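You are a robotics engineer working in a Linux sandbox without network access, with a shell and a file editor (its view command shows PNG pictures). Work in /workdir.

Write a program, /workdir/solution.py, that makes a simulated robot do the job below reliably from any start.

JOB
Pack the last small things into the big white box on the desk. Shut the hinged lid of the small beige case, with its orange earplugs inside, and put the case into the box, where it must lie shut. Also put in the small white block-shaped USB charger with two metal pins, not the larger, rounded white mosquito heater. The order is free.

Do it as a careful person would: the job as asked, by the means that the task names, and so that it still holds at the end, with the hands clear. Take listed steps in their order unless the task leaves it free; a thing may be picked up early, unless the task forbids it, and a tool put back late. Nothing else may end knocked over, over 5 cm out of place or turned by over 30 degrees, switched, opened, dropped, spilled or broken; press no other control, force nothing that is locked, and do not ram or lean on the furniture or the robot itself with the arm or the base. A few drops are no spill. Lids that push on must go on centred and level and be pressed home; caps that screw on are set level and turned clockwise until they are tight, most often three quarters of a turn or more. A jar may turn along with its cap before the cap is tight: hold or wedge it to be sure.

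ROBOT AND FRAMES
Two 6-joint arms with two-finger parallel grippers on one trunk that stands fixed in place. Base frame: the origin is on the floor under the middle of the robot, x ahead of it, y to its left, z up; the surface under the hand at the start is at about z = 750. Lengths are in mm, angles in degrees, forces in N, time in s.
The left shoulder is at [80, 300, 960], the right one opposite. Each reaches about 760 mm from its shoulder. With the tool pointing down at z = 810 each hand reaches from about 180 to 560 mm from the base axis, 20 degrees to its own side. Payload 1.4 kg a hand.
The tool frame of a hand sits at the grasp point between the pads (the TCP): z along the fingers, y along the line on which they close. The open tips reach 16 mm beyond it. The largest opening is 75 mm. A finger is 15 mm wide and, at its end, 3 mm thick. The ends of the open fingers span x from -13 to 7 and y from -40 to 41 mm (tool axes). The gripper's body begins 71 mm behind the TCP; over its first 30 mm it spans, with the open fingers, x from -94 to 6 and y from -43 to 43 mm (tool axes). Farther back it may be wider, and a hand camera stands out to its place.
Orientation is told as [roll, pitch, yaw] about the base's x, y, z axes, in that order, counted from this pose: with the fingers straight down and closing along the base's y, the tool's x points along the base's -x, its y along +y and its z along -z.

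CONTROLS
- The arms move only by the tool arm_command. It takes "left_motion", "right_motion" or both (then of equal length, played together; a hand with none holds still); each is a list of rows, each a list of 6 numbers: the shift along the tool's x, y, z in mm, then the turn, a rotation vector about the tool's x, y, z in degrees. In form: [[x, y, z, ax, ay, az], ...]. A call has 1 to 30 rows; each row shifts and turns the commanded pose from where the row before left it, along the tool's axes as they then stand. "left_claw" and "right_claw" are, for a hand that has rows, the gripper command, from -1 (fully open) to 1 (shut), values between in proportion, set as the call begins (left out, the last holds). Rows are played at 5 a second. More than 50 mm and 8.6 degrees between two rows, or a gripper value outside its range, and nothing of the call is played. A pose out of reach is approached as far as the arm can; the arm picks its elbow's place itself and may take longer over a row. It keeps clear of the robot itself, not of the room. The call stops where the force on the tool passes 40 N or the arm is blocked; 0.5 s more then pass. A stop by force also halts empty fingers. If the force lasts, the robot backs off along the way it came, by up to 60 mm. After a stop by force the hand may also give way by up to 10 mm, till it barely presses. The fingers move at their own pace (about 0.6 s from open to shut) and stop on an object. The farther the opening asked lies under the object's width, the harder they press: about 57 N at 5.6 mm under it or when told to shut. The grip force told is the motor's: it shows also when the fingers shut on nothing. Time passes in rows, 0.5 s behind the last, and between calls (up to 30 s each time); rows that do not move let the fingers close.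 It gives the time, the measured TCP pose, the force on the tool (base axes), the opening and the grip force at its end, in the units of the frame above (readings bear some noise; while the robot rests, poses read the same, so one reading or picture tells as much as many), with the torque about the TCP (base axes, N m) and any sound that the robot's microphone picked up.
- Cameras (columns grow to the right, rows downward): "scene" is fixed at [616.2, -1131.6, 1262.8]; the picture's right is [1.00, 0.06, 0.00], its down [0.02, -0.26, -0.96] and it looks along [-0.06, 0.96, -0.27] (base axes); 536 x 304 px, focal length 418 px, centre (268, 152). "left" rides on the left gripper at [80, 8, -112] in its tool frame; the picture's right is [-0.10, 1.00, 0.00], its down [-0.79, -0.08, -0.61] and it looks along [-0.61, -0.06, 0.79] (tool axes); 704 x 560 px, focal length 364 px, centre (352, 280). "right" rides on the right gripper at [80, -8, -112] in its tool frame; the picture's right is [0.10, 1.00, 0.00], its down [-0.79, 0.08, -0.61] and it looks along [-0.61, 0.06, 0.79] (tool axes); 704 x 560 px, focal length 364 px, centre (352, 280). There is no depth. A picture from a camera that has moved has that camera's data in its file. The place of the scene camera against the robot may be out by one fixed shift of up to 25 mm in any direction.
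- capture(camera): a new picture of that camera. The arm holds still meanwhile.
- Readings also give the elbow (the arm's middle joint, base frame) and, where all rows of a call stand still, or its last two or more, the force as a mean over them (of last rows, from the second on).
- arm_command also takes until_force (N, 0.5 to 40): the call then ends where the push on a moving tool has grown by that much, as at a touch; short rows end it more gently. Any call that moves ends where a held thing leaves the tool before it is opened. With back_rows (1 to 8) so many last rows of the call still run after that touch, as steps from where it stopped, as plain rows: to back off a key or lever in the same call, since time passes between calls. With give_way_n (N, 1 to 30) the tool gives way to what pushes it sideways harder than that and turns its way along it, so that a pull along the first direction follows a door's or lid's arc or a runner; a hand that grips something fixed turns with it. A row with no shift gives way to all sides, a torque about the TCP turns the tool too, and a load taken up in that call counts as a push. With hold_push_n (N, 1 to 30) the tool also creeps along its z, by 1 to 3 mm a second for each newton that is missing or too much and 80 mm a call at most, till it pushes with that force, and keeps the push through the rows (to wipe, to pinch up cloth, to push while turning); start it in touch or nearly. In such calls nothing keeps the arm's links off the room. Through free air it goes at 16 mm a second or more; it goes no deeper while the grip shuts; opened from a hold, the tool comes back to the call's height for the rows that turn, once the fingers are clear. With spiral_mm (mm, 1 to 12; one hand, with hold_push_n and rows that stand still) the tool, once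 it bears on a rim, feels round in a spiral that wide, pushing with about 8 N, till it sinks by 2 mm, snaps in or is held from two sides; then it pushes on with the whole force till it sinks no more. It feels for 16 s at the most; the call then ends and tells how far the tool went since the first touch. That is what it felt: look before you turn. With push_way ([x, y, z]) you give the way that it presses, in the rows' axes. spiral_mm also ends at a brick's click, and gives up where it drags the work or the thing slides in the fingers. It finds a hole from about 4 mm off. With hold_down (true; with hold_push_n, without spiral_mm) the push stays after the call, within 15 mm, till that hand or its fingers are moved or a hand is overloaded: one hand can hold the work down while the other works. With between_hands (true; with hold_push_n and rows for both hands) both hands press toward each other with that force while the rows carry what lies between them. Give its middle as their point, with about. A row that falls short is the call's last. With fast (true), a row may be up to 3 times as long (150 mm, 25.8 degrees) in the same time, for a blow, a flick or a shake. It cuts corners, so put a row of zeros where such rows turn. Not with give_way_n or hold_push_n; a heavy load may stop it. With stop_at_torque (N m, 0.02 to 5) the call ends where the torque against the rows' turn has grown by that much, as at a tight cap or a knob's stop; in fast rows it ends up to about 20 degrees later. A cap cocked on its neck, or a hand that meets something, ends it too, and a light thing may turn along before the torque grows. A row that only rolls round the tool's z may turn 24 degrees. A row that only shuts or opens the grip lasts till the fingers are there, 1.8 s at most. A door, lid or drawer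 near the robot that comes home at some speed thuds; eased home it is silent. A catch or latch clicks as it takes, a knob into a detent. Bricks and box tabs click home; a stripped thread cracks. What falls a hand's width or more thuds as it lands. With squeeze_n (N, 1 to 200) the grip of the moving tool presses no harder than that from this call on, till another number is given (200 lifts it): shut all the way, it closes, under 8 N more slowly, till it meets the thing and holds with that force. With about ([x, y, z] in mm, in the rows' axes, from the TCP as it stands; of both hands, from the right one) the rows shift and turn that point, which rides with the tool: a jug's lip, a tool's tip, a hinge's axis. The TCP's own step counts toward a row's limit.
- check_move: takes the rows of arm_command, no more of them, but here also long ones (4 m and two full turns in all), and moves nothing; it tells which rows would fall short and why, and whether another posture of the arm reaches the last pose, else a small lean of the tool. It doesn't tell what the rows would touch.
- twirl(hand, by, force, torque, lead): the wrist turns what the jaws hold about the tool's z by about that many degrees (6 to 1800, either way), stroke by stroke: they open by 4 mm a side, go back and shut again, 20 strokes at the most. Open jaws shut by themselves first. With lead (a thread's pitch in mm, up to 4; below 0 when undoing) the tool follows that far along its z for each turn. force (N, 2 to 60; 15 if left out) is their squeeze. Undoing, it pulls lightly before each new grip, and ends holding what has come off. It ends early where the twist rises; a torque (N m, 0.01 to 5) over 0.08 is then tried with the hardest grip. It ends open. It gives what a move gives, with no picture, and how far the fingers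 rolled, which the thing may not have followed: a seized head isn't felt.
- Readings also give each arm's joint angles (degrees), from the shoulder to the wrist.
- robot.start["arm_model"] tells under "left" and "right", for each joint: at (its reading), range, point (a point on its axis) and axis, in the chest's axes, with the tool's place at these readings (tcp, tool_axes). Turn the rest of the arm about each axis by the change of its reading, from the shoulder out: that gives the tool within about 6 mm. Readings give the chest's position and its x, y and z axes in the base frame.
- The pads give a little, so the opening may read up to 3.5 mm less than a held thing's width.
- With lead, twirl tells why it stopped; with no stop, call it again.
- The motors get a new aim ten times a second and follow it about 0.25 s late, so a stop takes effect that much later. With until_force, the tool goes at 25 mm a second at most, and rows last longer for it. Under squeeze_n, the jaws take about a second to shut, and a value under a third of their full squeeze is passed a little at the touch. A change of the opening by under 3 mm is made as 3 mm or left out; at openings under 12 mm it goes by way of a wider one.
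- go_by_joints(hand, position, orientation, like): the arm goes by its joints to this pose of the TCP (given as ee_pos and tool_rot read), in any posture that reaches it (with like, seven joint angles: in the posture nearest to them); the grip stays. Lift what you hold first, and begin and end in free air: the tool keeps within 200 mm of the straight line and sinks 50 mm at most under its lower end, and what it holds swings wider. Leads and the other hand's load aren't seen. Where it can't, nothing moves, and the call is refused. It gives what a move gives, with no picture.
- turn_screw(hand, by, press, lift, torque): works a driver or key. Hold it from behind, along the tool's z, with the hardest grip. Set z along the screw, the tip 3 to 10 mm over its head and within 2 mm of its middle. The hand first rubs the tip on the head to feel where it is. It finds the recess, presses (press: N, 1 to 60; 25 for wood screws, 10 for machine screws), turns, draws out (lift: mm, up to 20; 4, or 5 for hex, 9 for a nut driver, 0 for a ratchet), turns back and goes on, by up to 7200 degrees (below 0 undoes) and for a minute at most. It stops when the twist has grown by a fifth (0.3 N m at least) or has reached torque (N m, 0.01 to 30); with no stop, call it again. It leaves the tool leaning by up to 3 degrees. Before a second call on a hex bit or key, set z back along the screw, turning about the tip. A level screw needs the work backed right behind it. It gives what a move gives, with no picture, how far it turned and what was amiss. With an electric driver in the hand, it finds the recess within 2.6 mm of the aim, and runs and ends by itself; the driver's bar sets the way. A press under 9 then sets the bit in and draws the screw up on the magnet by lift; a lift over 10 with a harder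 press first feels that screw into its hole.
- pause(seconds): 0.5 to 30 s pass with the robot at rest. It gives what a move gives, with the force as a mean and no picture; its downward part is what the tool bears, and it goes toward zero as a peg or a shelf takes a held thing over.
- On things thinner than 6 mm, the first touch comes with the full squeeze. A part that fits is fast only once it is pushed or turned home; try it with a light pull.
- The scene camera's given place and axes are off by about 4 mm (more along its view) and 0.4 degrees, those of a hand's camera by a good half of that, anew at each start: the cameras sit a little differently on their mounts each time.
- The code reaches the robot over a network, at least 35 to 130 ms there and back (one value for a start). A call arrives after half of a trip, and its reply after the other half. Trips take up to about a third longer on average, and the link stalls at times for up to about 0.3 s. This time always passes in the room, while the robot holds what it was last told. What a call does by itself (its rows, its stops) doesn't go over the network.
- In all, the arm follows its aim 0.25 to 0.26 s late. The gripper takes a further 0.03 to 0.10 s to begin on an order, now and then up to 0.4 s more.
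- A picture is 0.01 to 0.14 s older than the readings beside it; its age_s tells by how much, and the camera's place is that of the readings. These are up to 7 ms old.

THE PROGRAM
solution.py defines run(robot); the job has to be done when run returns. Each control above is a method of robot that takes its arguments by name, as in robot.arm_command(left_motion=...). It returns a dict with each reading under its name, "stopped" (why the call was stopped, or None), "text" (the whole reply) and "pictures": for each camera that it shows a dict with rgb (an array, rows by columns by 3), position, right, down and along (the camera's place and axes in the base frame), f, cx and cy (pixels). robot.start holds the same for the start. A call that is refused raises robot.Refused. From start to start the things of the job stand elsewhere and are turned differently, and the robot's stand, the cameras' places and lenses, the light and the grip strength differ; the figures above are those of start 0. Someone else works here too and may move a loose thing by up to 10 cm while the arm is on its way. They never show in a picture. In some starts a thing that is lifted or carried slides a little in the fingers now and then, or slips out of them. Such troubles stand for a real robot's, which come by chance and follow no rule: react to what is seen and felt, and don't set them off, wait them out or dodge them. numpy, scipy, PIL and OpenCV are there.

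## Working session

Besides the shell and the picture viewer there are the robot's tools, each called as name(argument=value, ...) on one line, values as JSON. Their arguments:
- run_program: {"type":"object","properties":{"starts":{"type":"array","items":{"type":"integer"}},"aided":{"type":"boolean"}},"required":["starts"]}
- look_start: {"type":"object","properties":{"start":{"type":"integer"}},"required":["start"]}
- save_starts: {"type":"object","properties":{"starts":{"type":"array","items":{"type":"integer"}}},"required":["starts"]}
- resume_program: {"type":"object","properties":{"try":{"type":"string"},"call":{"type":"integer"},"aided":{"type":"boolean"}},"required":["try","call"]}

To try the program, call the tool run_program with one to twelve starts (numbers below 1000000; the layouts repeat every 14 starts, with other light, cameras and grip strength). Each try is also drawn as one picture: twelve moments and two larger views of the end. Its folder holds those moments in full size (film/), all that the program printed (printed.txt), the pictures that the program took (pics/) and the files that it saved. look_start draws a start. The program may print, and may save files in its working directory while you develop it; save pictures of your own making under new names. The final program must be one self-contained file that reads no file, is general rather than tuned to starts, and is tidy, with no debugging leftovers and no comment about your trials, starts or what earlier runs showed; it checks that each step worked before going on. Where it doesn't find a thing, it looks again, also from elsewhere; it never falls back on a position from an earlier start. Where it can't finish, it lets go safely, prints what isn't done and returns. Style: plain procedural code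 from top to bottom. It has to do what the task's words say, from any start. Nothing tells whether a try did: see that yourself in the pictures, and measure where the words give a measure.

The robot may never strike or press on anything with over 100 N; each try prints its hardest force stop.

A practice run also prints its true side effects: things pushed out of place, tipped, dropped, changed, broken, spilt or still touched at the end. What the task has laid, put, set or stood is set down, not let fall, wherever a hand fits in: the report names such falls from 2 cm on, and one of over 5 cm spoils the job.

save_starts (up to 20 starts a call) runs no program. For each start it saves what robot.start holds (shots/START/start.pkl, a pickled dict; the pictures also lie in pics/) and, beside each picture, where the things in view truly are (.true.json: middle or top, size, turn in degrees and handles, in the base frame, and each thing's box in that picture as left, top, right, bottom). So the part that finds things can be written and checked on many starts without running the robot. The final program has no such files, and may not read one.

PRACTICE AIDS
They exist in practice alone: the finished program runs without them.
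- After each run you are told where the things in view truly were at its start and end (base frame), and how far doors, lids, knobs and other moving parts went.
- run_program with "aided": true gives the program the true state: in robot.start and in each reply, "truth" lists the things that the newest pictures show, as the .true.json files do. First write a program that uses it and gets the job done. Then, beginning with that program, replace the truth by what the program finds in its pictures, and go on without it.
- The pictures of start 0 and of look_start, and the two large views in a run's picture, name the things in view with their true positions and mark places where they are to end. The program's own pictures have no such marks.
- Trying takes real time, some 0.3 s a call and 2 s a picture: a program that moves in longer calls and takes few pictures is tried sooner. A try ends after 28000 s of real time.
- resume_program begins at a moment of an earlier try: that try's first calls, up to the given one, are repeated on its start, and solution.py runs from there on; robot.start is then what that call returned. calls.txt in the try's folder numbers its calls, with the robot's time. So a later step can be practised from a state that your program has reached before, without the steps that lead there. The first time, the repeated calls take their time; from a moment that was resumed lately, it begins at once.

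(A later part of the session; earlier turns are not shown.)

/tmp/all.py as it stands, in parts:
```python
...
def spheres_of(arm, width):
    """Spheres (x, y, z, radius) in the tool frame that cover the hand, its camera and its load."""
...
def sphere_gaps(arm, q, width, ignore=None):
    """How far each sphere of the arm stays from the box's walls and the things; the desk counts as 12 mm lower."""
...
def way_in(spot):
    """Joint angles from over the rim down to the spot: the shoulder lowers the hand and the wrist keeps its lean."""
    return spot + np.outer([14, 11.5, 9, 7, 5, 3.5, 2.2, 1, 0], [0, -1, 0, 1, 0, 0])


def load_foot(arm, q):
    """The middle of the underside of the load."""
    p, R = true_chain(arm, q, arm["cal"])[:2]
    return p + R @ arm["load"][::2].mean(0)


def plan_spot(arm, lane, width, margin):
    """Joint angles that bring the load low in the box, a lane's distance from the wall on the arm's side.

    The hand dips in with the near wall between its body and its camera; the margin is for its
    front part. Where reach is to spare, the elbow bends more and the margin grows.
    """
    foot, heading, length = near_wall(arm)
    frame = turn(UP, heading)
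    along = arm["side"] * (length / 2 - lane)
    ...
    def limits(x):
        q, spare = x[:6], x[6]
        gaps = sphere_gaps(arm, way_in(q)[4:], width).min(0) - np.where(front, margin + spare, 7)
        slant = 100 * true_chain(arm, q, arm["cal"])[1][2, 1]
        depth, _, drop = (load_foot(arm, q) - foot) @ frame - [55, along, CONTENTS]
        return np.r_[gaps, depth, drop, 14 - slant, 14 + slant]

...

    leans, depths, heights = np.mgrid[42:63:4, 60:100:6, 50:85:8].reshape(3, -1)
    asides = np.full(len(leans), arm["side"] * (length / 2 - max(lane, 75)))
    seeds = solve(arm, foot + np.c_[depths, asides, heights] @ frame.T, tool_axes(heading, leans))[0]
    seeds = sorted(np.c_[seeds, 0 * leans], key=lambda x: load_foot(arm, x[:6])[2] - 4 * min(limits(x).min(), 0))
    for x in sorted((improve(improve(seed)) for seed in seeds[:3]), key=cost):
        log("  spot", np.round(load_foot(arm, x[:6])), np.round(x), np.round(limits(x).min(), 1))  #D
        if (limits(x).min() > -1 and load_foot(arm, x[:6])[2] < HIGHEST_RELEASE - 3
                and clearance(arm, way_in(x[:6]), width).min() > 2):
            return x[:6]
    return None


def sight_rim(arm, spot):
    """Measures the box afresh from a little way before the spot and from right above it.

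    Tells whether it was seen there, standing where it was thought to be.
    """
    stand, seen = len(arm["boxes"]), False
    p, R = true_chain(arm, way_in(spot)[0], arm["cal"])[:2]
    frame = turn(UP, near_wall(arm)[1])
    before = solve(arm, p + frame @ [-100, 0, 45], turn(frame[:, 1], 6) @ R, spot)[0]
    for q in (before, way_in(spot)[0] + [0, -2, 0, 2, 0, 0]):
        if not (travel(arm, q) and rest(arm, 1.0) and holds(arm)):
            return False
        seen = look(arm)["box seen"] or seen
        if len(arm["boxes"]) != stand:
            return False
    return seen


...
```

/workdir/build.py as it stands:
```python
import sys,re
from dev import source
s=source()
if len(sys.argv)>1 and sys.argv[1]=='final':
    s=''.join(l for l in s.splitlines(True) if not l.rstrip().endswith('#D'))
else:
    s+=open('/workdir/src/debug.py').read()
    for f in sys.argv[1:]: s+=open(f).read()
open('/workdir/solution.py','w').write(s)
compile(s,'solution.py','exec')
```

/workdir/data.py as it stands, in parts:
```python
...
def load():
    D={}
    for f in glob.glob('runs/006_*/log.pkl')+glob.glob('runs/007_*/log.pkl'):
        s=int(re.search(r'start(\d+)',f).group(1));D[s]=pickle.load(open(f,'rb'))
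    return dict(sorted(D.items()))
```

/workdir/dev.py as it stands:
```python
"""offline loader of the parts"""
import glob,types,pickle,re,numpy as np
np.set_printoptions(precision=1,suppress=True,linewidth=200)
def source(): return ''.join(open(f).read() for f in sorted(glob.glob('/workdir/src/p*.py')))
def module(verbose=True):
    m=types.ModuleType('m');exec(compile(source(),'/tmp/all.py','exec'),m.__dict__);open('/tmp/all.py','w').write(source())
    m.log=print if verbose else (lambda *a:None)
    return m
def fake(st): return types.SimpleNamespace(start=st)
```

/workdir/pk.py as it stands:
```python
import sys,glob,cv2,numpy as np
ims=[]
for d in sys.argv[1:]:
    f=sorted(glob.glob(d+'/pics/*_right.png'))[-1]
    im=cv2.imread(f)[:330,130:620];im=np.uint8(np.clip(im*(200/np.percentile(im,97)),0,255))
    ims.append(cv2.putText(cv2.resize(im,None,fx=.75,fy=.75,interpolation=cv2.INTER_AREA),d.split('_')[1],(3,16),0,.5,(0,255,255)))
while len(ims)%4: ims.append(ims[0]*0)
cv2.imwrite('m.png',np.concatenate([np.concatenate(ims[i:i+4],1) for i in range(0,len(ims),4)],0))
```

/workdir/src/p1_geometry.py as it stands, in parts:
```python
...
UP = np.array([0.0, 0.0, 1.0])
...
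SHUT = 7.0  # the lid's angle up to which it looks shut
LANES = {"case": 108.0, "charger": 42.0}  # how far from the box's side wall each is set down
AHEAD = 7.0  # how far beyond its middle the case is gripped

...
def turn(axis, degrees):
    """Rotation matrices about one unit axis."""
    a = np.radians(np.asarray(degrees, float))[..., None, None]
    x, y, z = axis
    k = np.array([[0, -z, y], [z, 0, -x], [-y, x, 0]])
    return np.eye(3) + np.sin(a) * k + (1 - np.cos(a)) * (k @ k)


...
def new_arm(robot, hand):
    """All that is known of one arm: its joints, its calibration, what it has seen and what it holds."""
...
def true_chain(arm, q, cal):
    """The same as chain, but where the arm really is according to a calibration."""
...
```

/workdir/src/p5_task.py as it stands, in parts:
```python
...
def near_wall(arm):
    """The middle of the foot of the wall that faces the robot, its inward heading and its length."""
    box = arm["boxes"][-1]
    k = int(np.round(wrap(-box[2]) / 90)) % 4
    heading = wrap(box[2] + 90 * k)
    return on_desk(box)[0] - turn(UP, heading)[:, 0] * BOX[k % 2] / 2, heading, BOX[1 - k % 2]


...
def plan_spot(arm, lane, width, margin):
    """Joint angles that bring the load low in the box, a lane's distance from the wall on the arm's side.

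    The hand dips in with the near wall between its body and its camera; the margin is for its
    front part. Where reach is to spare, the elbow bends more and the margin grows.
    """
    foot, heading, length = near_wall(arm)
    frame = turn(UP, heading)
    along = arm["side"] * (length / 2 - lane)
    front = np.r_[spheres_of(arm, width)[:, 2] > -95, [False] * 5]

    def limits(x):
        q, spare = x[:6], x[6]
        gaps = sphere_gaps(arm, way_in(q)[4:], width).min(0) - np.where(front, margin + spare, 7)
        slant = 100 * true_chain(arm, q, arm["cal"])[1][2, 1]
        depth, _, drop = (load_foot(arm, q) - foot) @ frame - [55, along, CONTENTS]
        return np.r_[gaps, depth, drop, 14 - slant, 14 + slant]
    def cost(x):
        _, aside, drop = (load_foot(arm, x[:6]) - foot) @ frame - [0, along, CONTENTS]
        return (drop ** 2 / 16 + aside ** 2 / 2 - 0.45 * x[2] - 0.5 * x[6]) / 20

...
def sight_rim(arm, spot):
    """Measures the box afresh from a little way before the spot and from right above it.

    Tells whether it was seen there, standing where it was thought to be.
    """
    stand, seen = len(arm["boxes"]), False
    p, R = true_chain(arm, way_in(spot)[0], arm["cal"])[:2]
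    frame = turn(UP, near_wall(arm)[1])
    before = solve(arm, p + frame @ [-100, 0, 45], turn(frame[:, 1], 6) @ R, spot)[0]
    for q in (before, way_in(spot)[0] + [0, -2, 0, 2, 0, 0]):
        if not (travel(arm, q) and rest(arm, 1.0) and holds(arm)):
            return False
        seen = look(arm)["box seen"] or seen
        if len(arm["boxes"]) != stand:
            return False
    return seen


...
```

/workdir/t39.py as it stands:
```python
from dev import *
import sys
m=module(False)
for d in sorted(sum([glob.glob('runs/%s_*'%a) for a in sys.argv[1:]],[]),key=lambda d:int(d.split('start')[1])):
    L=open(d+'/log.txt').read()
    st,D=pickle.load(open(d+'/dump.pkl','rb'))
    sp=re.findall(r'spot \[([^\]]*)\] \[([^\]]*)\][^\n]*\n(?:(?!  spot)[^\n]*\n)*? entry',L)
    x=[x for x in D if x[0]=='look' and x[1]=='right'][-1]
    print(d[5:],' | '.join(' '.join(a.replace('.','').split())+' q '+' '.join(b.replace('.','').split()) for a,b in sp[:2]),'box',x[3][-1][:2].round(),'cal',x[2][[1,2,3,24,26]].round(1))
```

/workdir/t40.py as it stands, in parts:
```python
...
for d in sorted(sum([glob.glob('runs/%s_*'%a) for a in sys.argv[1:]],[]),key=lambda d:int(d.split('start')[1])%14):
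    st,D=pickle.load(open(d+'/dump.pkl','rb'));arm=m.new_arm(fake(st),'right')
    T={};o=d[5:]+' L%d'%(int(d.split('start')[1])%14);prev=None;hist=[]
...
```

run_program(starts=[67,69,81,83,95,97,59,58], aided=true)

```text
start 67: the program ran to its end; ended at 143 s after 80 calls; force stops 0; side effects: beige earplug case was let fall 3 cm into its place; picture: runs/034_start67/film.png
truly, at the start (base frame, mm): earplug case lid middle [508.0, 50.0, 785.0], turned to 100.0 degrees (shut 0.0, open 115.0); beige earplug case middle [480.0, 50.0, 757.0], turned -90.0 degrees; big white box middle [736.0, -13.0, 812.0], turned -91.0 degrees; white usb charger middle [500.0, -130.0, 763.0], turned -89.0 degrees; orange earplug middle [474.0, 50.0, 759.0], turned 0.0 degrees; orange earplug middle [486.0, 50.0, 759.0], turned -179.0 degrees; white carton of cotton pads middle [668.0, 122.0, 762.0], turned -91.0 degrees; pale pouch with a shower cap middle [686.0, -49.0, 759.0]; flat white carton of floss middle [733.0, 121.0, 758.0], turned -91.0 degrees; thick white supply flex middle [614.0, 612.0, 738.0]; slim white toothbrush carton middle [739.0, 53.0, 762.0], turned -91.0 degrees; cap of the shampoo tube middle [722.0, 21.0, 767.0], turned -92.0 degrees
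truly, at the end (base frame, mm): earplug case lid middle [705.0, -49.0, 783.0], turned to -0.0 degrees (shut 0.0, open 115.0); beige earplug case middle [708.0, -49.0, 773.0], turned -84.0 degrees; big white box middle [736.0, -13.0, 812.0], turned -91.0 degrees; white usb charger middle [500.0, -130.0, 763.0], turned -89.0 degrees; white carton of cotton pads middle [668.0, 122.0, 762.0], turned -91.0 degrees; flat white carton of floss middle [733.0, 121.0, 758.0], turned -91.0 degrees; pale pouch with a shower cap middle [688.0, -49.0, 759.0]; orange earplug middle [704.0, -57.0, 773.0], turned -19.0 degrees; orange earplug middle [697.0, -50.0, 772.0], turned -11.0 degrees; thick white supply flex middle [614.0, 612.0, 738.0]; slim white toothbrush carton middle [739.0, 53.0, 762.0], turned -91.0 degrees; cap of the shampoo tube middle [722.0, 21.0, 767.0], turned -92.0 degrees
truly, parts that move: earplug case lid turns from 0 (shut) to 115 (open) degrees: 100 at the start, -0 to 100 on the way, -0 at the end
The charger and the shut case are in the box.

start 69: the program ran to its end; ended at 151 s after 84 calls; force stops 0; side effects: beige earplug case was let fall 3 cm into its place; picture: runs/034_start69/film.png
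truly, at the start (base frame, mm): earplug case lid middle [508.0, 50.0, 785.0], turned to 100.0 degrees (shut 0.0, open 115.0); beige earplug case middle [480.0, 50.0, 757.0], turned -90.0 degrees; big white box middle [736.0, -13.0, 812.0], turned -91.0 degrees; white usb charger middle [500.0, -130.0, 763.0], turned -89.0 degrees; orange earplug middle [474.0, 50.0, 759.0], turned 0.0 degrees; orange earplug middle [486.0, 50.0, 759.0], turned -179.0 degrees; white carton of cotton pads middle [668.0, 122.0, 762.0], turned -91.0 degrees; flat white carton of floss middle [733.0, 121.0, 758.0], turned -91.0 degrees; thick white supply flex middle [614.0, 612.0, 738.0]
truly, at the end (base frame, mm): earplug case lid middle [696.0, -51.0, 783.0], turned to -0.0 degrees (shut 0.0, open 115.0); beige earplug case middle [699.0, -50.0, 772.0], turned -84.0 degrees; big white box middle [733.0, -13.0, 812.0], turned -91.0 degrees; white usb charger middle [500.0, -130.0, 763.0], turned -89.0 degrees; white carton of cotton pads middle [666.0, 122.0, 762.0], turned -91.0 degrees; flat white carton of floss middle [731.0, 121.0, 758.0], turned -91.0 degrees; orange earplug middle [693.0, -59.0, 773.0], turned -18.0 degrees; orange earplug middle [688.0, -49.0, 772.0], turned -9.0 degrees; thick white supply flex middle [614.0, 612.0, 738.0]
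truly, parts that move: earplug case lid turns from 0 (shut) to 115 (open) degrees: 100 at the start, -0 to 100 on the way, -0 at the end; red switch of the socket block turns from -12 (shut) to 12 (open) degrees: -12 at the start, -12 to -12 on the way, -12 at the end
The charger and the shut case are in the box.

start 81: the program ran to its end; ended at 144 s after 82 calls; force stops 0; side effects: beige earplug case was let fall 3 cm into its place; picture: runs/034_start81/film.png
truly, at the start (base frame, mm): earplug case lid middle [508.0, 50.0, 785.0], turned to 100.0 degrees (shut 0.0, open 115.0); beige earplug case middle [480.0, 50.0, 757.0], turned -90.0 degrees; big white box middle [736.0, -13.0, 812.0], turned -91.0 degrees; white usb charger middle [500.0, -130.0, 763.0], turned -89.0 degrees; orange earplug middle [474.0, 50.0, 759.0], turned 0.0 degrees; orange earplug middle [486.0, 50.0, 759.0], turned -179.0 degrees; cap of the body lotion tube middle [637.0, -95.0, 767.0], turned -91.0 degrees; white tube of body lotion middle [690.0, -95.0, 760.0], turned -91.0 degrees; broad white shoe cloth carton middle [735.0, -136.0, 762.0], turned -91.0 degrees; pale pouch with a shower cap middle [686.0, -49.0, 759.0]; thick white supply flex middle [614.0, 612.0, 738.0]
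truly, at the end (base frame, mm): earplug case lid middle [704.0, -49.0, 783.0], turned to -0.0 degrees (shut 0.0, open 115.0); beige earplug case middle [707.0, -48.0, 773.0], turned -79.0 degrees; big white box middle [736.0, -13.0, 812.0], turned -91.0 degrees; white usb charger middle [500.0, -130.0, 763.0], turned -89.0 degrees; cap of the body lotion tube middle [637.0, -95.0, 767.0], turned -91.0 degrees; white tube of body lotion middle [690.0, -95.0, 760.0], turned -91.0 degrees; broad white shoe cloth carton middle [735.0, -136.0, 762.0], turned -91.0 degrees; pale pouch with a shower cap middle [687.0, -50.0, 760.0]; orange earplug middle [701.0, -57.0, 773.0], turned 4.0 degrees; thick white supply flex middle [614.0, 612.0, 738.0]; orange earplug middle [695.0, -42.0, 772.0], turned 4.0 degrees
truly, parts that move: earplug case lid turns from 0 (shut) to 115 (open) degrees: 100 at the start, -0 to 100 on the way, -0 at the end
The charger and the shut case are in the box.

start 83: the program ran to its end; ended at 134 s after 79 calls; force stops 0; side effects: beige earplug case was let fall 3 cm into its place; picture: runs/034_start83/film.png
truly, at the start (base frame, mm): earplug case lid middle [508.0, 50.0, 785.0], turned to 100.0 degrees (shut 0.0, open 115.0); beige earplug case middle [480.0, 50.0, 757.0], turned -90.0 degrees; big white box middle [736.0, -13.0, 812.0], turned -91.0 degrees; white usb charger middle [500.0, -130.0, 763.0], turned -89.0 degrees; orange earplug middle [474.0, 50.0, 759.0], turned 0.0 degrees; orange earplug middle [486.0, 50.0, 759.0], turned -179.0 degrees; white carton of cotton pads middle [668.0, 122.0, 762.0], turned -91.0 degrees; flat white carton of floss middle [733.0, 121.0, 758.0], turned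 -91.0 degrees; thick white supply flex middle [614.0, 612.0, 738.0]; slim white toothbrush carton middle [739.0, 53.0, 762.0], turned -91.0 degrees; cap of the shampoo tube middle [722.0, 21.0, 767.0], turned -92.0 degrees
truly, at the end (base frame, mm): earplug case lid middle [705.0, -42.0, 782.0], turned to -0.0 degrees (shut 0.0, open 115.0); beige earplug case middle [707.0, -43.0, 772.0], turned -79.0 degrees; big white box middle [736.0, -13.0, 812.0], turned -91.0 degrees; white usb charger middle [500.0, -130.0, 763.0], turned -89.0 degrees; white carton of cotton pads middle [668.0, 122.0, 762.0], turned -91.0 degrees; flat white carton of floss middle [733.0, 121.0, 758.0], turned -91.0 degrees; thick white supply flex middle [614.0, 612.0, 738.0]; orange earplug middle [695.0, -41.0, 772.0], turned 13.0 degrees; orange earplug middle [704.0, -47.0, 773.0], turned 7.0 degrees; slim white toothbrush carton middle [739.0, 53.0, 762.0], turned -91.0 degrees; cap of the shampoo tube middle [722.0, 21.0, 767.0], turned -92.0 degrees
truly, parts that move: earplug case lid turns from 0 (shut) to 115 (open) degrees: 100 at the start, -0 to 100 on the way, -0 at the end
The charger and the shut case are in the box.

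start 95: the program ran to its end; ended at 141 s after 79 calls; force stops 0; side effects: beige earplug case was let fall 2 cm into its place; picture: runs/034_start95/film.png
truly, at the start (base frame, mm): earplug case lid middle [508.0, 50.0, 785.0], turned to 100.0 degrees (shut 0.0, open 115.0); beige earplug case middle [480.0, 50.0, 757.0], turned -90.0 degrees; big white box middle [736.0, -13.0, 812.0], turned -91.0 degrees; white usb charger middle [500.0, -130.0, 763.0], turned -89.0 degrees; orange earplug middle [474.0, 50.0, 759.0], turned 0.0 degrees; orange earplug middle [486.0, 50.0, 759.0], turned -179.0 degrees; cap of the body lotion tube middle [637.0, -95.0, 767.0], turned -91.0 degrees; white tube of body lotion middle [690.0, -95.0, 760.0], turned -91.0 degrees; broad white shoe cloth carton middle [735.0, -136.0, 762.0], turned -91.0 degrees; pale pouch with a shower cap middle [686.0, -49.0, 759.0]; thick white supply flex middle [614.0, 612.0, 738.0]
truly, at the end (base frame, mm): earplug case lid middle [699.0, -52.0, 783.0], turned to -0.0 degrees (shut 0.0, open 115.0); beige earplug case middle [702.0, -51.0, 773.0], turned -88.0 degrees; big white box middle [736.0, -13.0, 812.0], turned -91.0 degrees; white usb charger middle [500.0, -130.0, 763.0], turned -89.0 degrees; cap of the body lotion tube middle [637.0, -95.0, 767.0], turned -91.0 degrees; white tube of body lotion middle [690.0, -95.0, 760.0], turned -91.0 degrees; broad white shoe cloth carton middle [735.0, -136.0, 762.0], turned -91.0 degrees; orange earplug middle [694.0, -61.0, 772.0], turned -20.0 degrees; pale pouch with a shower cap middle [686.0, -49.0, 760.0]; orange earplug middle [692.0, -44.0, 772.0], turned -77.0 degrees; thick white supply flex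 middle [614.0, 612.0, 738.0]
truly, parts that move: earplug case lid turns from 0 (shut) to 115 (open) degrees: 100 at the start, -0 to 100 on the way, -0 at the end; red switch of the socket block turns from -12 (shut) to 12 (open) degrees: -12 at the start, -12 to -12 on the way, -12 at the end
The charger and the shut case are in the box.

start 97: the program ran to its end; ended at 140 s after 79 calls; force stops 0; side effects: beige earplug case was let fall 3 cm into its place; picture: runs/034_start97/film.png
truly, at the start (base frame, mm): earplug case lid middle [508.0, 50.0, 785.0], turned to 100.0 degrees (shut 0.0, open 115.0); beige earplug case middle [480.0, 50.0, 757.0], turned -90.0 degrees; big white box middle [736.0, -13.0, 812.0], turned -91.0 degrees; white usb charger middle [500.0, -130.0, 763.0], turned -89.0 degrees; orange earplug middle [474.0, 50.0, 759.0], turned 0.0 degrees; orange earplug middle [486.0, 50.0, 759.0], turned -179.0 degrees; cap of the body lotion tube middle [637.0, -95.0, 767.0], turned -91.0 degrees; white tube of body lotion middle [690.0, -95.0, 760.0], turned -91.0 degrees; broad white shoe cloth carton middle [735.0, -136.0, 762.0], turned -91.0 degrees; pale pouch with a shower cap middle [686.0, -49.0, 759.0]; thick white supply flex middle [614.0, 612.0, 738.0]
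truly, at the end (base frame, mm): earplug case lid middle [703.0, -28.0, 779.0], turned to -0.0 degrees (shut 0.0, open 115.0); beige earplug case middle [704.0, -31.0, 769.0], turned -98.0 degrees; big white box middle [736.0, -13.0, 812.0], turned -91.0 degrees; white usb charger middle [500.0, -130.0, 763.0], turned -89.0 degrees; cap of the body lotion tube middle [637.0, -95.0, 767.0], turned -91.0 degrees; white tube of body lotion middle [690.0, -95.0, 760.0], turned -91.0 degrees; broad white shoe cloth carton middle [735.0, -136.0, 762.0], turned -91.0 degrees; pale pouch with a shower cap middle [688.0, -51.0, 760.0]; thick white supply flex middle [614.0, 612.0, 738.0]; orange earplug middle [695.0, -21.0, 767.0], turned 31.0 degrees; orange earplug middle [704.0, -22.0, 768.0], turned -117.0 degrees
truly, parts that move: earplug case lid turns from 0 (shut) to 115 (open) degrees: 100 at the start, -0 to 100 on the way, -0 at the end; red switch of the socket block turns from -12 (shut) to 12 (open) degrees: -12 at the start, -12 to -12 on the way, -12 at the end
The charger and the shut case are in the box.

start 59: the program ran to its end; ended at 140 s after 79 calls; force stops 0; side effects: none; picture: runs/034_start59/film.png
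truly, at the start (base frame, mm): earplug case lid middle [508.0, 50.0, 785.0], turned to 100.0 degrees (shut 0.0, open 115.0); beige earplug case middle [480.0, 50.0, 757.0], turned -90.0 degrees; big white box middle [736.0, -13.0, 812.0], turned -91.0 degrees; white usb charger middle [500.0, -130.0, 763.0], turned -89.0 degrees; orange earplug middle [474.0, 50.0, 759.0], turned 0.0 degrees; orange earplug middle [486.0, 50.0, 759.0], turned -179.0 degrees; white carton of cotton pads middle [668.0, 122.0, 762.0], turned -91.0 degrees; flat white carton of floss middle [733.0, 121.0, 758.0], turned -91.0 degrees; pale pouch with a shower cap middle [686.0, -49.0, 759.0]; thick white supply flex middle [614.0, 612.0, 738.0]; slim white toothbrush carton middle [739.0, 53.0, 762.0], turned -91.0 degrees; cap of the shampoo tube middle [722.0, 21.0, 767.0], turned -92.0 degrees
truly, at the end (base frame, mm): earplug case lid middle [701.0, -31.0, 780.0], turned to -0.0 degrees (shut 0.0, open 115.0); beige earplug case middle [702.0, -34.0, 770.0], turned -92.0 degrees; big white box middle [736.0, -13.0, 812.0], turned -91.0 degrees; white usb charger middle [500.0, -130.0, 763.0], turned -89.0 degrees; white carton of cotton pads middle [668.0, 122.0, 762.0], turned -91.0 degrees; flat white carton of floss middle [733.0, 121.0, 758.0], turned -91.0 degrees; pale pouch with a shower cap middle [685.0, -46.0, 759.0]; thick white supply flex middle [614.0, 612.0, 738.0]; orange earplug middle [692.0, -24.0, 769.0], turned 12.0 degrees; orange earplug middle [700.0, -24.0, 769.0], turned -69.0 degrees; slim white toothbrush carton middle [739.0, 53.0, 762.0], turned -91.0 degrees; cap of the shampoo tube middle [722.0, 21.0, 767.0], turned -92.0 degrees
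truly, parts that move: earplug case lid turns from 0 (shut) to 115 (open) degrees: 100 at the start, -0 to 100 on the way, -0 at the end
The charger and the shut case are in the box.

start 58: the program ran to its end; ended at 216 s after 118 calls; force stops 0; side effects: none; picture: runs/034_start58/film.png
truly, at the start (base frame, mm): earplug case lid middle [508.0, 50.0, 785.0], turned to 100.0 degrees (shut 0.0, open 115.0); beige earplug case middle [480.0, 50.0, 757.0], turned -90.0 degrees; big white box middle [736.0, -13.0, 812.0], turned -91.0 degrees; white usb charger middle [500.0, -130.0, 763.0], turned -89.0 degrees; orange earplug middle [474.0, 50.0, 759.0], turned 0.0 degrees; orange earplug middle [486.0, 50.0, 759.0], turned -179.0 degrees; cap of the body lotion tube middle [637.0, -95.0, 767.0], turned -91.0 degrees; white tube of body lotion middle [690.0, -95.0, 760.0], turned -91.0 degrees; broad white shoe cloth carton middle [735.0, -136.0, 762.0], turned -91.0 degrees; pale pouch with a shower cap middle [686.0, -49.0, 759.0]; thick white supply flex middle [614.0, 612.0, 738.0]; slim white toothbrush carton middle [739.0, 53.0, 762.0], turned -91.0 degrees
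truly, at the end (base frame, mm): earplug case lid middle [687.0, -58.0, 781.0], turned to -0.0 degrees (shut 0.0, open 115.0); beige earplug case middle [688.0, -55.0, 770.0], turned -89.0 degrees; big white box middle [736.0, -13.0, 812.0], turned -91.0 degrees; white usb charger middle [500.0, -130.0, 763.0], turned -89.0 degrees; cap of the body lotion tube middle [637.0, -95.0, 767.0], turned -91.0 degrees; white tube of body lotion middle [690.0, -95.0, 760.0], turned -91.0 degrees; orange earplug middle [677.0, -59.0, 771.0], turned -99.0 degrees; orange earplug middle [685.0, -64.0, 770.0], turned 5.0 degrees; broad white shoe cloth carton middle [735.0, -136.0, 762.0], turned -91.0 degrees; pale pouch with a shower cap middle [685.0, -49.0, 759.0]; thick white supply flex middle [614.0, 612.0, 738.0]; slim white toothbrush carton middle [739.0, 53.0, 762.0], turned -91.0 degrees
truly, parts that move: earplug case lid turns from 0 (shut) to 115 (open) degrees: 100 at the start, -0 to 100 on the way, -0 at the end
The charger and the shut case are in the box.
```

```bash
cd /workdir && python3 t40.py 034
```

```text
034_start58 L2 | case lean 48: 691,-53,780 y-90 t6 lid dx0 -> 688,-55,770 y-89 t15
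034_start59 L3 | case lean 56: 704,-50,800 y-84 t10 lid dx-1 -> 702,-34,770 y-92 t14
034_start95 L11 | case lean 58: 699,-53,797 y-83 t11 lid dx-2 -> 702,-51,773 y-88 t14
034_start81 L11 | case lean 58: 700,-52,800 y-83 t15 lid dx-2 -> 707,-48,773 y-79 t14
034_start67 L11 | case lean 59: 704,-53,808 y-82 t13 lid dx-2 -> 708,-49,773 y-84 t13
034_start97 L13 | case lean 58: 706,-50,807 y-83 t12 lid dx-2 -> 704,-31,769 y-98 t15
034_start69 L13 | case lean 58: 696,-53,801 y-83 t16 lid dx-2 -> 699,-50,772 y-84 t12
034_start83 L13 | case lean 59: 701,-51,803 y-82 t12 lid dx-2 -> 707,-43,772 y-79 t9
```

```bash
cd /workdir && grep -E "plan|still|LOOK|place|down|news" runs/034_start58/log.txt | sed -n 9,32p | cut -c1-150; cat > t41.py <<'EOF'
from dev import *
import sys
m=module(False)
for d in sys.argv[1:]:
    st,D=pickle.load(open(d+'/dump.pkl','rb'));arm=m.new_arm(fake(st),'right')
    x=[x for x in D if x[0]=='look' and x[5] is not None][1]
    arm['cal'],arm['boxes'],arm['load']=x[2],x[3],x[5]
    src=source()
    def f(lane=118,margin=8,elbow=28,body=7,slant=14,width=62):
        s=src[src.index('def plan_spot'):src.index('def sight_rim')].replace('margin + spare, 7','margin + spare, %g'%body).replace('14 - slant, 14 + slant','%g - slant, %g + slant'%(slant,slant)).replace('.min() > 2','.min() > -9')
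        exec(s,m.__dict__);arm['range'][2,0]=elbow
        q=m.plan_spot(arm,lane,width,margin)
        if q is None: return None
        p,R=m.true_chain(arm,q,arm['cal'])[:2]
        g=m.sphere_gaps(arm,m.way_in(q)[4:],width).min(0);S=m.spheres_of(arm,width)
        return m.load_foot(arm,q).round(),round(np.degrees(np.arccos(-R[2,2]))),round(100*R[2,1]),[(S[k].round().astype(int).tolist(),round(g[k])) for k in g[:len(S)].argsort()[:4]]
    print(d,f())
    for k in (dict(lane=110),dict(lane=100),dict(margin=4),dict(body=3),dict(elbow=22),dict(elbow=15),dict(slant=25),dict(slant=3),dict(width=50)): print(k,f(**k)[:3])
EOF
python3 t41.py runs/034_start67
```

```text
   @18 LOOK True {'case': ('case', array([453.8,  46.4,  -1. ,  99. ,   2.6]), 0.97)}
 lid plan 90 40 0 0.0 2.0 51.0
   @20 LOOK True {'case': ('case', array([459.4,  43.5, 359.1,  99.2,   1.6]), 0.91)}
 still there [  5.6  -3.  360.    0.1  -1. ] 0.91
   @29 LOOK True {'case': ('case', array([453.2,  48.4,  -4.1,  59.6,   1.1]), 0.85)}
 lid plan 45 20 0 14.0 1.4 41.0
   @31 LOOK True {'case': ('case', array([453.6,  44.9,  -4.7,  58.7,   2.1]), 0.93)}
 still there [ 0.5 -3.5 -0.6 -0.9  1. ] 0.93
   @42 LOOK True {'case': ('case', array([453.8,  48.5,  -4.3,   0.3,   0.2]), 0.9)}
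 grip plan 0.0 50.0 0.0 11.0 3.7 21.0
 grip plan 0.0 50.0 0.0 11.0 3.7 21.0
   @44 LOOK True {'case': ('case', array([451.3,  47.3, 175.6,  -1.9,   1.2]), 0.71)}
 still there [ 1.9 -1.4  0.5  5.2 -2.7] 0.6
 grip plan 0.0 50.0 0.0 11.0 3.7 21.0
   @52 LOOK True {}
   @55 LOOK True {}
   @58 LOOK True {}
   @61 LOOK True {}
   @64 LOOK True {}
   @67 LOOK True {}
   @70 LOOK True {}
   @73 LOOK True {}
 place [0. 0. 0.] 26.0
   @79 LOOK True {'case': ('case', array([458.7,  52.1,  -3.8,  -0.6,   0. ]), 0.9)}
runs/034_start67 (array([721., -37., 797.]), 59, 14, [([-44, 0, -108, 29], 7), ([-6, -2, -124, 4], 7), ([-9, -2, -124, 4], 7), ([-44, 0, -116, 29], 7)])
{'lane': 110} (array([719., -44., 795.]), 58, 14)
{'lane': 100} (array([717., -54., 792.]), 56, 14)
{'margin': 4} (array([718., -37., 795.]), 58, 14)
{'body': 3} (array([722., -36., 791.]), 59, 14)
{'elbow': 22} (array([720., -36., 795.]), 58, 14)
{'elbow': 15} (array([719., -36., 794.]), 57, 14)
{'slant': 25} (array([718., -36., 796.]), 57, 24)
{'slant': 3} (array([725., -37., 800.]), 61, 3)
{'width': 50} (array([721., -37., 797.]), 59, 14)
```

```bash
cd /workdir && sed -n '/@44 LOOK/,/@79 LOOK/p' runs/034_start58/log.txt | grep -v settle | cut -c1-125 | sed -n 8,44p
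```

```text
   >48 t82 [456.   47.5 765.2] F [-1. -1.  2.] w 53.3 30.4  lid -0 case 474,53,757 y-93 t0 box 736,-13,812 y-91 t0 charger 50
   >49 t84 [457.5  47.3 824.6] F [-0. -0. -2.] w 53.3 30.0  lid 0 case 473,52,814 y-93 t0 box 736,-13,812 y-91 t0 charger 500
  spot [672. -53. 778.] [ 24.  74.  37.  16. 102.  22.   0.] 0.0
 travel hop [0. 0.] 19.0 49.0 [555. -63. 958.]
   >50 t87 [552.5 -61.3 957.5] F [ 4.  3. -0.] w 53.3 30.7  lid 0 case 565,-53,950 y-90 t13 box 736,-13,812 y-91 t0 charger 5
   >51 t89 [552.5 -61.3 957.5] F [3. 4. 0.] w 53.3 30.3  lid 0 case 565,-53,950 y-90 t13 box 736,-13,812 y-91 t0 charger 500,
  box 4.5 of 5.3
  cost 52.5 -> 63.6 [712.5 -23.5  -2.4] 1 14
   @52 LOOK True {}
 travel hop [0. 0.] 11.0 41.0 [648. -69. 930.]
   >53 t93 [646.7 -68.2 926.6] F [-9. -2. -3.] w 53.3 30.3  lid 0 case 654,-61,918 y-90 t9 box 736,-13,812 y-91 t0 charger 50
   >54 t94 [646.7 -68.2 926.6] F [-8. -2. -2.] w 53.3 30.6  lid 0 case 654,-62,918 y-90 t9 box 736,-13,812 y-91 t0 charger 50
  box 3.6 of 4.0
  cost 63.6 -> 91.0 [719.2 -20.4  -2.3] 1 15
  cost 63.6 -> 64.3 [720.7 -20.1  -2.6] 2 15
   @55 LOOK True {}
  spot [681. -52. 781.] [ 23.  75.  36.  14. 103.  21.   0.] -0.0
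 travel hop [0. 0.] 5.0 35.0 [564. -61. 960.]
   >56 t99 [563.1 -60.9 960.3] F [8. 4. 2.] w 53.3 30.1  lid 0 case 578,-55,952 y-90 t12 box 736,-13,812 y-91 t0 charger 500,
   >57 t100 [562.8 -61.1 959.7] F [6. 4. 2.] w 53.3 30.7  lid 0 case 578,-55,952 y-90 t12 box 736,-13,812 y-91 t0 charger 500
  box 5.0 of 5.8
  cost 64.3 -> 89.8 [718.4 -18.9  -2.2] 2 16
  cost 64.3 -> 64.8 [712.5 -20.6  -2.5] 3 16
   @58 LOOK True {}
  spot [670. -52. 778.] [ 24.  74.  38.  16. 102.  22.   0.] -0.0
 travel hop [0. 0.] 32.0 62.0 [552. -62. 957.]
   >59 t103 [548.2 -62.  952.2] F [ 3.  0. -2.] w 53.3 30.4  lid 0 case 563,-56,945 y-90 t14 box 736,-13,812 y-91 t0 charger 
   >60 t105 [548.2 -62.  952.2] F [ 1.  0. -1.] w 53.3 30.3  lid 0 case 563,-56,945 y-90 t14 box 736,-13,812 y-91 t0 charger 
  box 4.5 of 5.3
  cost 64.8 -> 65.4 [712.3 -20.6  -2.5] 3 17
   @61 LOOK True {}
 travel hop [0. 0.] 9.0 39.0 [647. -69. 928.]
   >62 t108 [645.4 -67.3 923.9] F [-11.  -4.  -3.] w 53.3 30.8  lid 0 case 653,-61,916 y-90 t9 box 736,-13,812 y-91 t0 charge
   >63 t110 [645.7 -67.2 924.6] F [-11.  -5.  -2.] w 53.3 30.1  lid 0 case 653,-61,916 y-90 t9 box 736,-13,812 y-91 t0 charge
  box 3.5 of 4.0
  cost 65.4 -> 90.6 [717.4 -19.3  -2.4] 3 18
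  cost 65.4 -> 66.0 [720.6 -20.7  -2.8] 4 18
```

```bash
cd /workdir && python3 - <<'EOF'
def sub(f,*pairs):
    s=open(f).read()
    for a,b in pairs:
        assert s.count(a)==1,(f,a,s.count(a))
        s=s.replace(a,b)
    open(f,'w').write(s)
sub('src/p1_geometry.py',('"case": 108.0','"case": 113.0'),('AHEAD = 7.0','AHEAD = 10.0'))
sub('src/p5_task.py',
 ('''    Tells whether it was seen there, standing where it was thought to be.
    """
    stand, seen = len(arm["boxes"]), False
''','''    Tells whether it was seen there, standing about where it was thought to be.
    """
    (foot, heading, _), seen = near_wall(arm), False
'''),
 ('''    frame = turn(UP, near_wall(arm)[1])
    before =''','''    frame = turn(UP, heading)
    before ='''),
 ('''        if len(arm["boxes"]) != stand:
            return False
''','''        if np.linalg.norm(near_wall(arm)[0] - foot) > 20:
            return False
'''))
EOF
python3 build.py; grep -h "cost" runs/03[134]_*/log.txt | awk '{d=$4-$2; if(d>15) n15++; if(d>25) n25++; n++} END{print n,n15,n25}'; grep -c "cost.*\] [2-9] " runs/03[134]_*/log.txt | grep -v ':0'
```

```text
698 10 5
runs/034_start58/log.txt:16
```

run_program(starts=[72,86,100,109,111,123,125,87])

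```text
start 72: the program ran to its end; ended at 212 s after 127 calls; force stops 1, the hardest at 40 N; side effects: none; picture: runs/035_start72/film.png
truly, at the start (base frame, mm): earplug case lid middle [508.0, 50.0, 785.0], turned to 100.0 degrees (shut 0.0, open 115.0); beige earplug case middle [480.0, 50.0, 757.0], turned -90.0 degrees; big white box middle [736.0, -13.0, 812.0], turned -91.0 degrees; white usb charger middle [500.0, -130.0, 763.0], turned -89.0 degrees; orange earplug middle [474.0, 50.0, 759.0], turned 0.0 degrees; orange earplug middle [486.0, 50.0, 759.0], turned -179.0 degrees; white carton of cotton pads middle [668.0, 122.0, 762.0], turned -91.0 degrees; flat white carton of floss middle [733.0, 121.0, 758.0], turned -91.0 degrees; thick white supply flex middle [614.0, 612.0, 738.0]; slim white toothbrush carton middle [739.0, 53.0, 762.0], turned -91.0 degrees; cap of the shampoo tube middle [722.0, 21.0, 767.0], turned -92.0 degrees
truly, at the end (base frame, mm): earplug case lid middle [690.0, -57.0, 781.0], turned to -0.0 degrees (shut 0.0, open 115.0); beige earplug case middle [691.0, -56.0, 771.0], turned -99.0 degrees; big white box middle [736.0, -13.0, 812.0], turned -91.0 degrees; white carton of cotton pads middle [668.0, 122.0, 762.0], turned -91.0 degrees; orange earplug middle [679.0, -63.0, 770.0], turned -19.0 degrees; flat white carton of floss middle [733.0, 121.0, 758.0], turned -91.0 degrees; orange earplug middle [690.0, -49.0, 774.0], turned 79.0 degrees; thick white supply flex middle [614.0, 612.0, 738.0]; slim white toothbrush carton middle [739.0, 53.0, 762.0], turned -91.0 degrees; cap of the shampoo tube middle [722.0, 21.0, 767.0], turned -92.0 degrees
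truly, parts that move: earplug case lid turns from 0 (shut) to 115 (open) degrees: 100 at the start, -0 to 100 on the way, -0 at the end
t191 stopped in row 2 (right hand): the force on the tool passed its limit at 40 N (the readings are from after the stop); the commanded pose is now the me
The charger and the shut case are in the box.

start 86: the program ran to its end; ended at 229 s after 131 calls; force stops 1, the hardest at 40 N; side effects: none; picture: runs/035_start86/film.png
truly, at the start (base frame, mm): earplug case lid middle [508.0, 50.0, 785.0], turned to 100.0 degrees (shut 0.0, open 115.0); beige earplug case middle [480.0, 50.0, 757.0], turned -90.0 degrees; big white box middle [736.0, -13.0, 812.0], turned -91.0 degrees; white usb charger middle [500.0, -130.0, 763.0], turned -89.0 degrees; orange earplug middle [474.0, 50.0, 759.0], turned 0.0 degrees; orange earplug middle [486.0, 50.0, 759.0], turned -179.0 degrees; thick white supply flex middle [614.0, 612.0, 738.0]
truly, at the end (base frame, mm): earplug case lid middle [689.0, -60.0, 781.0], turned to -0.0 degrees (shut 0.0, open 115.0); beige earplug case middle [690.0, -57.0, 770.0], turned -88.0 degrees; big white box middle [736.0, -13.0, 812.0], turned -91.0 degrees; orange earplug middle [680.0, -56.0, 772.0], turned 9.0 degrees; orange earplug middle [693.0, -66.0, 770.0], turned 167.0 degrees; thick white supply flex middle [614.0, 612.0, 738.0]
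truly, parts that move: earplug case lid turns from 0 (shut) to 115 (open) degrees: 100 at the start, -0 to 100 on the way, -0 at the end
t94 stopped in row 10 (right hand): the force on the tool passed its limit at 40 N (the readings are from after the stop); the commanded pose is now the m
The charger and the shut case are in the box.

start 100: the program ran to its end; ended at 228 s after 128 calls; force stops 0; side effects: none; picture: runs/035_start100/film.png
truly, at the start (base frame, mm): earplug case lid middle [508.0, 50.0, 785.0], turned to 100.0 degrees (shut 0.0, open 115.0); beige earplug case middle [480.0, 50.0, 757.0], turned -90.0 degrees; big white box middle [736.0, -13.0, 812.0], turned -91.0 degrees; white usb charger middle [500.0, -130.0, 763.0], turned -89.0 degrees; orange earplug middle [474.0, 50.0, 759.0], turned 0.0 degrees; orange earplug middle [486.0, 50.0, 759.0], turned -179.0 degrees; white carton of cotton pads middle [668.0, 122.0, 762.0], turned -91.0 degrees; flat white carton of floss middle [733.0, 121.0, 758.0], turned -91.0 degrees; pale pouch with a shower cap middle [686.0, -49.0, 759.0]; thick white supply flex middle [614.0, 612.0, 738.0]; slim white toothbrush carton middle [739.0, 53.0, 762.0], turned -91.0 degrees; cap of the shampoo tube middle [722.0, 21.0, 767.0], turned -92.0 degrees
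truly, at the end (base frame, mm): earplug case lid middle [683.0, -54.0, 781.0], turned to -0.0 degrees (shut 0.0, open 115.0); beige earplug case middle [683.0, -52.0, 771.0], turned -93.0 degrees; big white box middle [736.0, -13.0, 812.0], turned -91.0 degrees; white carton of cotton pads middle [668.0, 122.0, 762.0], turned -91.0 degrees; orange earplug middle [693.0, -62.0, 771.0], turned 172.0 degrees; flat white carton of floss middle [733.0, 121.0, 758.0], turned -91.0 degrees; pale pouch with a shower cap middle [686.0, -48.0, 759.0]; orange earplug middle [691.0, -45.0, 774.0], turned 168.0 degrees; thick white supply flex middle [614.0, 612.0, 738.0]; slim white toothbrush carton middle [739.0, 53.0, 762.0], turned -91.0 degrees; cap of the shampoo tube middle [722.0, 21.0, 767.0], turned -92.0 degrees
truly, parts that move: earplug case lid turns from 0 (shut) to 115 (open) degrees: 100 at the start, -0 to 100 on the way, -0 at the end
The charger and the shut case are in the box.

start 109: the program ran to its end; ended at 224 s after 121 calls; force stops 0; side effects: beige earplug case was let fall 3 cm into its place; picture: runs/035_start109/film.png
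truly, at the start (base frame, mm): earplug case lid middle [508.0, 50.0, 785.0], turned to 100.0 degrees (shut 0.0, open 115.0); beige earplug case middle [480.0, 50.0, 757.0], turned -90.0 degrees; big white box middle [736.0, -13.0, 812.0], turned -91.0 degrees; white usb charger middle [500.0, -130.0, 763.0], turned -89.0 degrees; orange earplug middle [474.0, 50.0, 759.0], turned 0.0 degrees; orange earplug middle [486.0, 50.0, 759.0], turned -179.0 degrees; white carton of cotton pads middle [668.0, 122.0, 762.0], turned -91.0 degrees; thick white supply flex middle [614.0, 612.0, 738.0]
truly, at the end (base frame, mm): earplug case lid middle [706.0, -62.0, 781.0], turned to -0.0 degrees (shut 0.0, open 115.0); beige earplug case middle [708.0, -58.0, 771.0], turned -90.0 degrees; big white box middle [736.0, -13.0, 812.0], turned -91.0 degrees; white carton of cotton pads middle [668.0, 122.0, 762.0], turned -91.0 degrees; orange earplug middle [706.0, -75.0, 767.0], turned -89.0 degrees; orange earplug middle [706.0, -66.0, 770.0], turned 68.0 degrees; thick white supply flex middle [614.0, 612.0, 738.0]
truly, parts that move: earplug case lid turns from 0 (shut) to 115 (open) degrees: 100 at the start, -0 to 100 on the way, -0 at the end
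The charger and the shut case are in the box.

start 111: the program ran to its end; ended at 284 s after 151 calls; force stops 0; side effects: beige earplug case was let fall 3 cm into its place; picture: runs/035_start111/film.png
truly, at the start (base frame, mm): earplug case lid middle [508.0, 50.0, 785.0], turned to 100.0 degrees (shut 0.0, open 115.0); beige earplug case middle [480.0, 50.0, 757.0], turned -90.0 degrees; big white box middle [736.0, -13.0, 812.0], turned -91.0 degrees; white usb charger middle [500.0, -130.0, 763.0], turned -89.0 degrees; orange earplug middle [474.0, 50.0, 759.0], turned 0.0 degrees; orange earplug middle [486.0, 50.0, 759.0], turned -179.0 degrees; cap of the body lotion tube middle [637.0, -95.0, 767.0], turned -91.0 degrees; white tube of body lotion middle [690.0, -95.0, 760.0], turned -91.0 degrees; broad white shoe cloth carton middle [735.0, -136.0, 762.0], turned -91.0 degrees; pale pouch with a shower cap middle [686.0, -49.0, 759.0]; thick white supply flex middle [614.0, 612.0, 738.0]
truly, at the end (base frame, mm): earplug case lid middle [708.0, -32.0, 781.0], turned to -0.0 degrees (shut 0.0, open 115.0); beige earplug case middle [710.0, -35.0, 771.0], turned -141.0 degrees; big white box middle [736.0, -13.0, 812.0], turned -91.0 degrees; white usb charger middle [722.0, -121.0, 785.0], turned 110.0 degrees; cap of the body lotion tube middle [637.0, -96.0, 767.0], turned -90.0 degrees; white tube of body lotion middle [690.0, -96.0, 760.0], turned -90.0 degrees; broad white shoe cloth carton middle [735.0, -136.0, 762.0], turned -91.0 degrees; thick white supply flex middle [614.0, 612.0, 738.0]; pale pouch with a shower cap middle [691.0, -47.0, 760.0]; orange earplug middle [707.0, -32.0, 772.0], turned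 -68.0 degrees; orange earplug middle [709.0, -22.0, 769.0], turned 123.0 degrees
truly, parts that move: earplug case lid turns from 0 (shut) to 115 (open) degrees: 100 at the start, -0 to 100 on the way, -0 at the end; red switch of the socket block turns from -12 (shut) to 12 (open) degrees: -12 at the start, -12 to -12 on the way, -12 at the end
t84 stopped in row 5 (right hand): the held thing left the tool; the commanded pose is now the measured one
t115 stopped in row 7 (right hand): the held thing left the tool; the commanded pose is now the measured one
The charger and the shut case are in the box.

start 123: the program ran to its end; ended at 218 s after 119 calls; force stops 0; side effects: beige earplug case was let fall 3 cm into its place; picture: runs/035_start123/film.png
truly, at the start (base frame, mm): earplug case lid middle [508.0, 50.0, 785.0], turned to 100.0 degrees (shut 0.0, open 115.0); beige earplug case middle [480.0, 50.0, 757.0], turned -90.0 degrees; big white box middle [736.0, -13.0, 812.0], turned -91.0 degrees; white usb charger middle [500.0, -130.0, 763.0], turned -89.0 degrees; orange earplug middle [474.0, 50.0, 759.0], turned 0.0 degrees; orange earplug middle [486.0, 50.0, 759.0], turned -179.0 degrees; white carton of cotton pads middle [668.0, 122.0, 762.0], turned -91.0 degrees; thick white supply flex middle [614.0, 612.0, 738.0]
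truly, at the end (base frame, mm): earplug case lid middle [708.0, -62.0, 780.0], turned to -0.0 degrees (shut 0.0, open 115.0); beige earplug case middle [709.0, -58.0, 771.0], turned -91.0 degrees; big white box middle [736.0, -13.0, 812.0], turned -91.0 degrees; white carton of cotton pads middle [668.0, 122.0, 762.0], turned -91.0 degrees; orange earplug middle [698.0, -67.0, 768.0], turned -24.0 degrees; orange earplug middle [708.0, -67.0, 769.0], turned 44.0 degrees; thick white supply flex middle [614.0, 612.0, 738.0]
truly, parts that move: earplug case lid turns from 0 (shut) to 115 (open) degrees: 100 at the start, -0 to 100 on the way, -0 at the end; red switch of the socket block turns from -12 (shut) to 12 (open) degrees: -12 at the start, -12 to -12 on the way, -12 at the end
The charger and the shut case are in the box.

start 125: the program ran to its end; ended at 231 s after 121 calls; force stops 0; side effects: beige earplug case was let fall 2 cm into its place; picture: runs/035_start125/film.png
truly, at the start (base frame, mm): earplug case lid middle [508.0, 50.0, 785.0], turned to 100.0 degrees (shut 0.0, open 115.0); beige earplug case middle [480.0, 50.0, 757.0], turned -90.0 degrees; big white box middle [736.0, -13.0, 812.0], turned -91.0 degrees; white usb charger middle [500.0, -130.0, 763.0], turned -89.0 degrees; orange earplug middle [474.0, 50.0, 759.0], turned 0.0 degrees; orange earplug middle [486.0, 50.0, 759.0], turned -179.0 degrees; cap of the body lotion tube middle [637.0, -95.0, 767.0], turned -91.0 degrees; white tube of body lotion middle [690.0, -95.0, 760.0], turned -91.0 degrees; broad white shoe cloth carton middle [735.0, -136.0, 762.0], turned -91.0 degrees; thick white supply flex middle [614.0, 612.0, 738.0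]; pale pouch with a shower cap middle [686.0, -49.0, 759.0]; cap of the shampoo tube middle [722.0, 21.0, 767.0], turned -92.0 degrees
truly, at the end (base frame, mm): earplug case lid middle [698.0, -55.0, 782.0], turned to -0.0 degrees (shut 0.0, open 115.0); beige earplug case middle [700.0, -54.0, 772.0], turned -100.0 degrees; big white box middle [735.0, -13.0, 812.0], turned -91.0 degrees; white usb charger middle [721.0, -121.0, 785.0], turned 110.0 degrees; cap of the body lotion tube middle [636.0, -96.0, 767.0], turned -90.0 degrees; white tube of body lotion middle [690.0, -96.0, 760.0], turned -90.0 degrees; broad white shoe cloth carton middle [734.0, -136.0, 762.0], turned -91.0 degrees; orange earplug middle [697.0, -66.0, 771.0], turned 50.0 degrees; thick white supply flex middle [614.0, 612.0, 738.0]; orange earplug middle [690.0, -51.0, 772.0], turned -130.0 degrees; pale pouch with a shower cap middle [687.0, -48.0, 759.0]; cap of the shampoo tube middle [721.0, 21.0, 767.0], turned -92.0 degrees
truly, parts that move: earplug case lid turns from 0 (shut) to 115 (open) degrees: 100 at the start, -0 to 100 on the way, -0 at the end
The charger and the shut case are in the box.

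start 87: the program ran to its end; ended at 229 s after 123 calls; force stops 0; side effects: none; picture: runs/035_start87/film.png
truly, at the start (base frame, mm): earplug case lid middle [508.0, 50.0, 785.0], turned to 100.0 degrees (shut 0.0, open 115.0); beige earplug case middle [480.0, 50.0, 757.0], turned -90.0 degrees; big white box middle [736.0, -13.0, 812.0], turned -91.0 degrees; white usb charger middle [500.0, -130.0, 763.0], turned -89.0 degrees; orange earplug middle [474.0, 50.0, 759.0], turned 0.0 degrees; orange earplug middle [486.0, 50.0, 759.0], turned -179.0 degrees; white carton of cotton pads middle [668.0, 122.0, 762.0], turned -91.0 degrees; flat white carton of floss middle [733.0, 121.0, 758.0], turned -91.0 degrees; thick white supply flex middle [614.0, 612.0, 738.0]
truly, at the end (base frame, mm): earplug case lid middle [699.0, -60.0, 782.0], turned to -0.0 degrees (shut 0.0, open 115.0); beige earplug case middle [701.0, -58.0, 772.0], turned -89.0 degrees; big white box middle [736.0, -13.0, 812.0], turned -91.0 degrees; white carton of cotton pads middle [668.0, 122.0, 762.0], turned -91.0 degrees; orange earplug middle [694.0, -67.0, 770.0], turned -9.0 degrees; flat white carton of floss middle [733.0, 121.0, 758.0], turned -91.0 degrees; orange earplug middle [691.0, -53.0, 774.0], turned -76.0 degrees; thick white supply flex middle [614.0, 612.0, 738.0]
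truly, parts that move: earplug case lid turns from 0 (shut) to 115 (open) degrees: 100 at the start, -0 to 100 on the way, -0 at the end; red switch of the socket block turns from -12 (shut) to 12 (open) degrees: -12 at the start, -12 to -12 on the way, -12 at the end
The charger and the shut case are in the box.
```

```bash
cd /workdir && python3 sm.py 035; python3 t39.py 035 | cut -c1-100; grep -c "cost.*\] [2-9] " runs/035_*/log.txt | grep -v ':0'; python3 pk.py runs/035_*
```

```text
start72 t211 lid2 grip3 entry2  | 115:the force on the tool passed | news ['680 0', '1392 0']
start86 t229 lid2 grip3 entry2  | 55:the force on the tool passed | news ['1860 0', '2328 0']
start87 t228 lid2 grip3 entry2  | | news ['1620 0', '1904 0']
start100 t227 lid2 grip3 entry2  | | news ['1332 0', '2160 0']
start109 t223 lid2 grip3 entry2  | | news ['3216 0', '2288 0']
start111 t283 lid2 grip6 entry2  | 49:the held thing left the tool 65:the held thing left the tool | news ['3948 0', '2240 0']
start123 t218 lid2 grip3 entry2  | | news ['2628 0', '1676 0']
start125 t230 lid2 grip3 entry2  | | news ['3272 0', '2284 0']
035_start72 674 -59 777 q 23 72 42 12 103 21 0 | 677 -130 771 q 21 70 45 15 113 12 0 box [712. -23.]
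035_start86 682 -58 779 q 23 76 34 15 103 21 1 | 675 -130 771 q 21 71 41 19 114 13 2 box [710. -23.]
035_start87 710 -39 788 q 23 81 28 19 102 11 0 | 719 -109 781 q 22 80 28 24 116 6 0 box [739.  -1.] 
035_start100 678 -58 776 q 23 76 34 18 102 21 0 | 677 -130 771 q 21 69 46 16 113 12 0 box [712. -22.
035_start109 719 -40 793 q 22 81 28 16 101 11 0 | 730 -107 791 q 21 81 28 21 116 9 0 box [749.   0.]
035_start111 725 -50 794 q 21 81 28 16 98 16 0 | 732 -119 790 q 20 81 28 21 114 13 0 box [752. -12.]
035_start123 724 -39 794 q 22 81 28 15 100 11 0 | 733 -108 791 q 21 80 28 21 116 8 0 box [752.  -1.]
035_start125 727 -50 795 q 21 82 28 15 98 16 0 | 731 -118 789 q 20 81 28 22 113 14 0 box [750. -11.]
runs/035_start100/log.txt:8
runs/035_start86/log.txt:13
```

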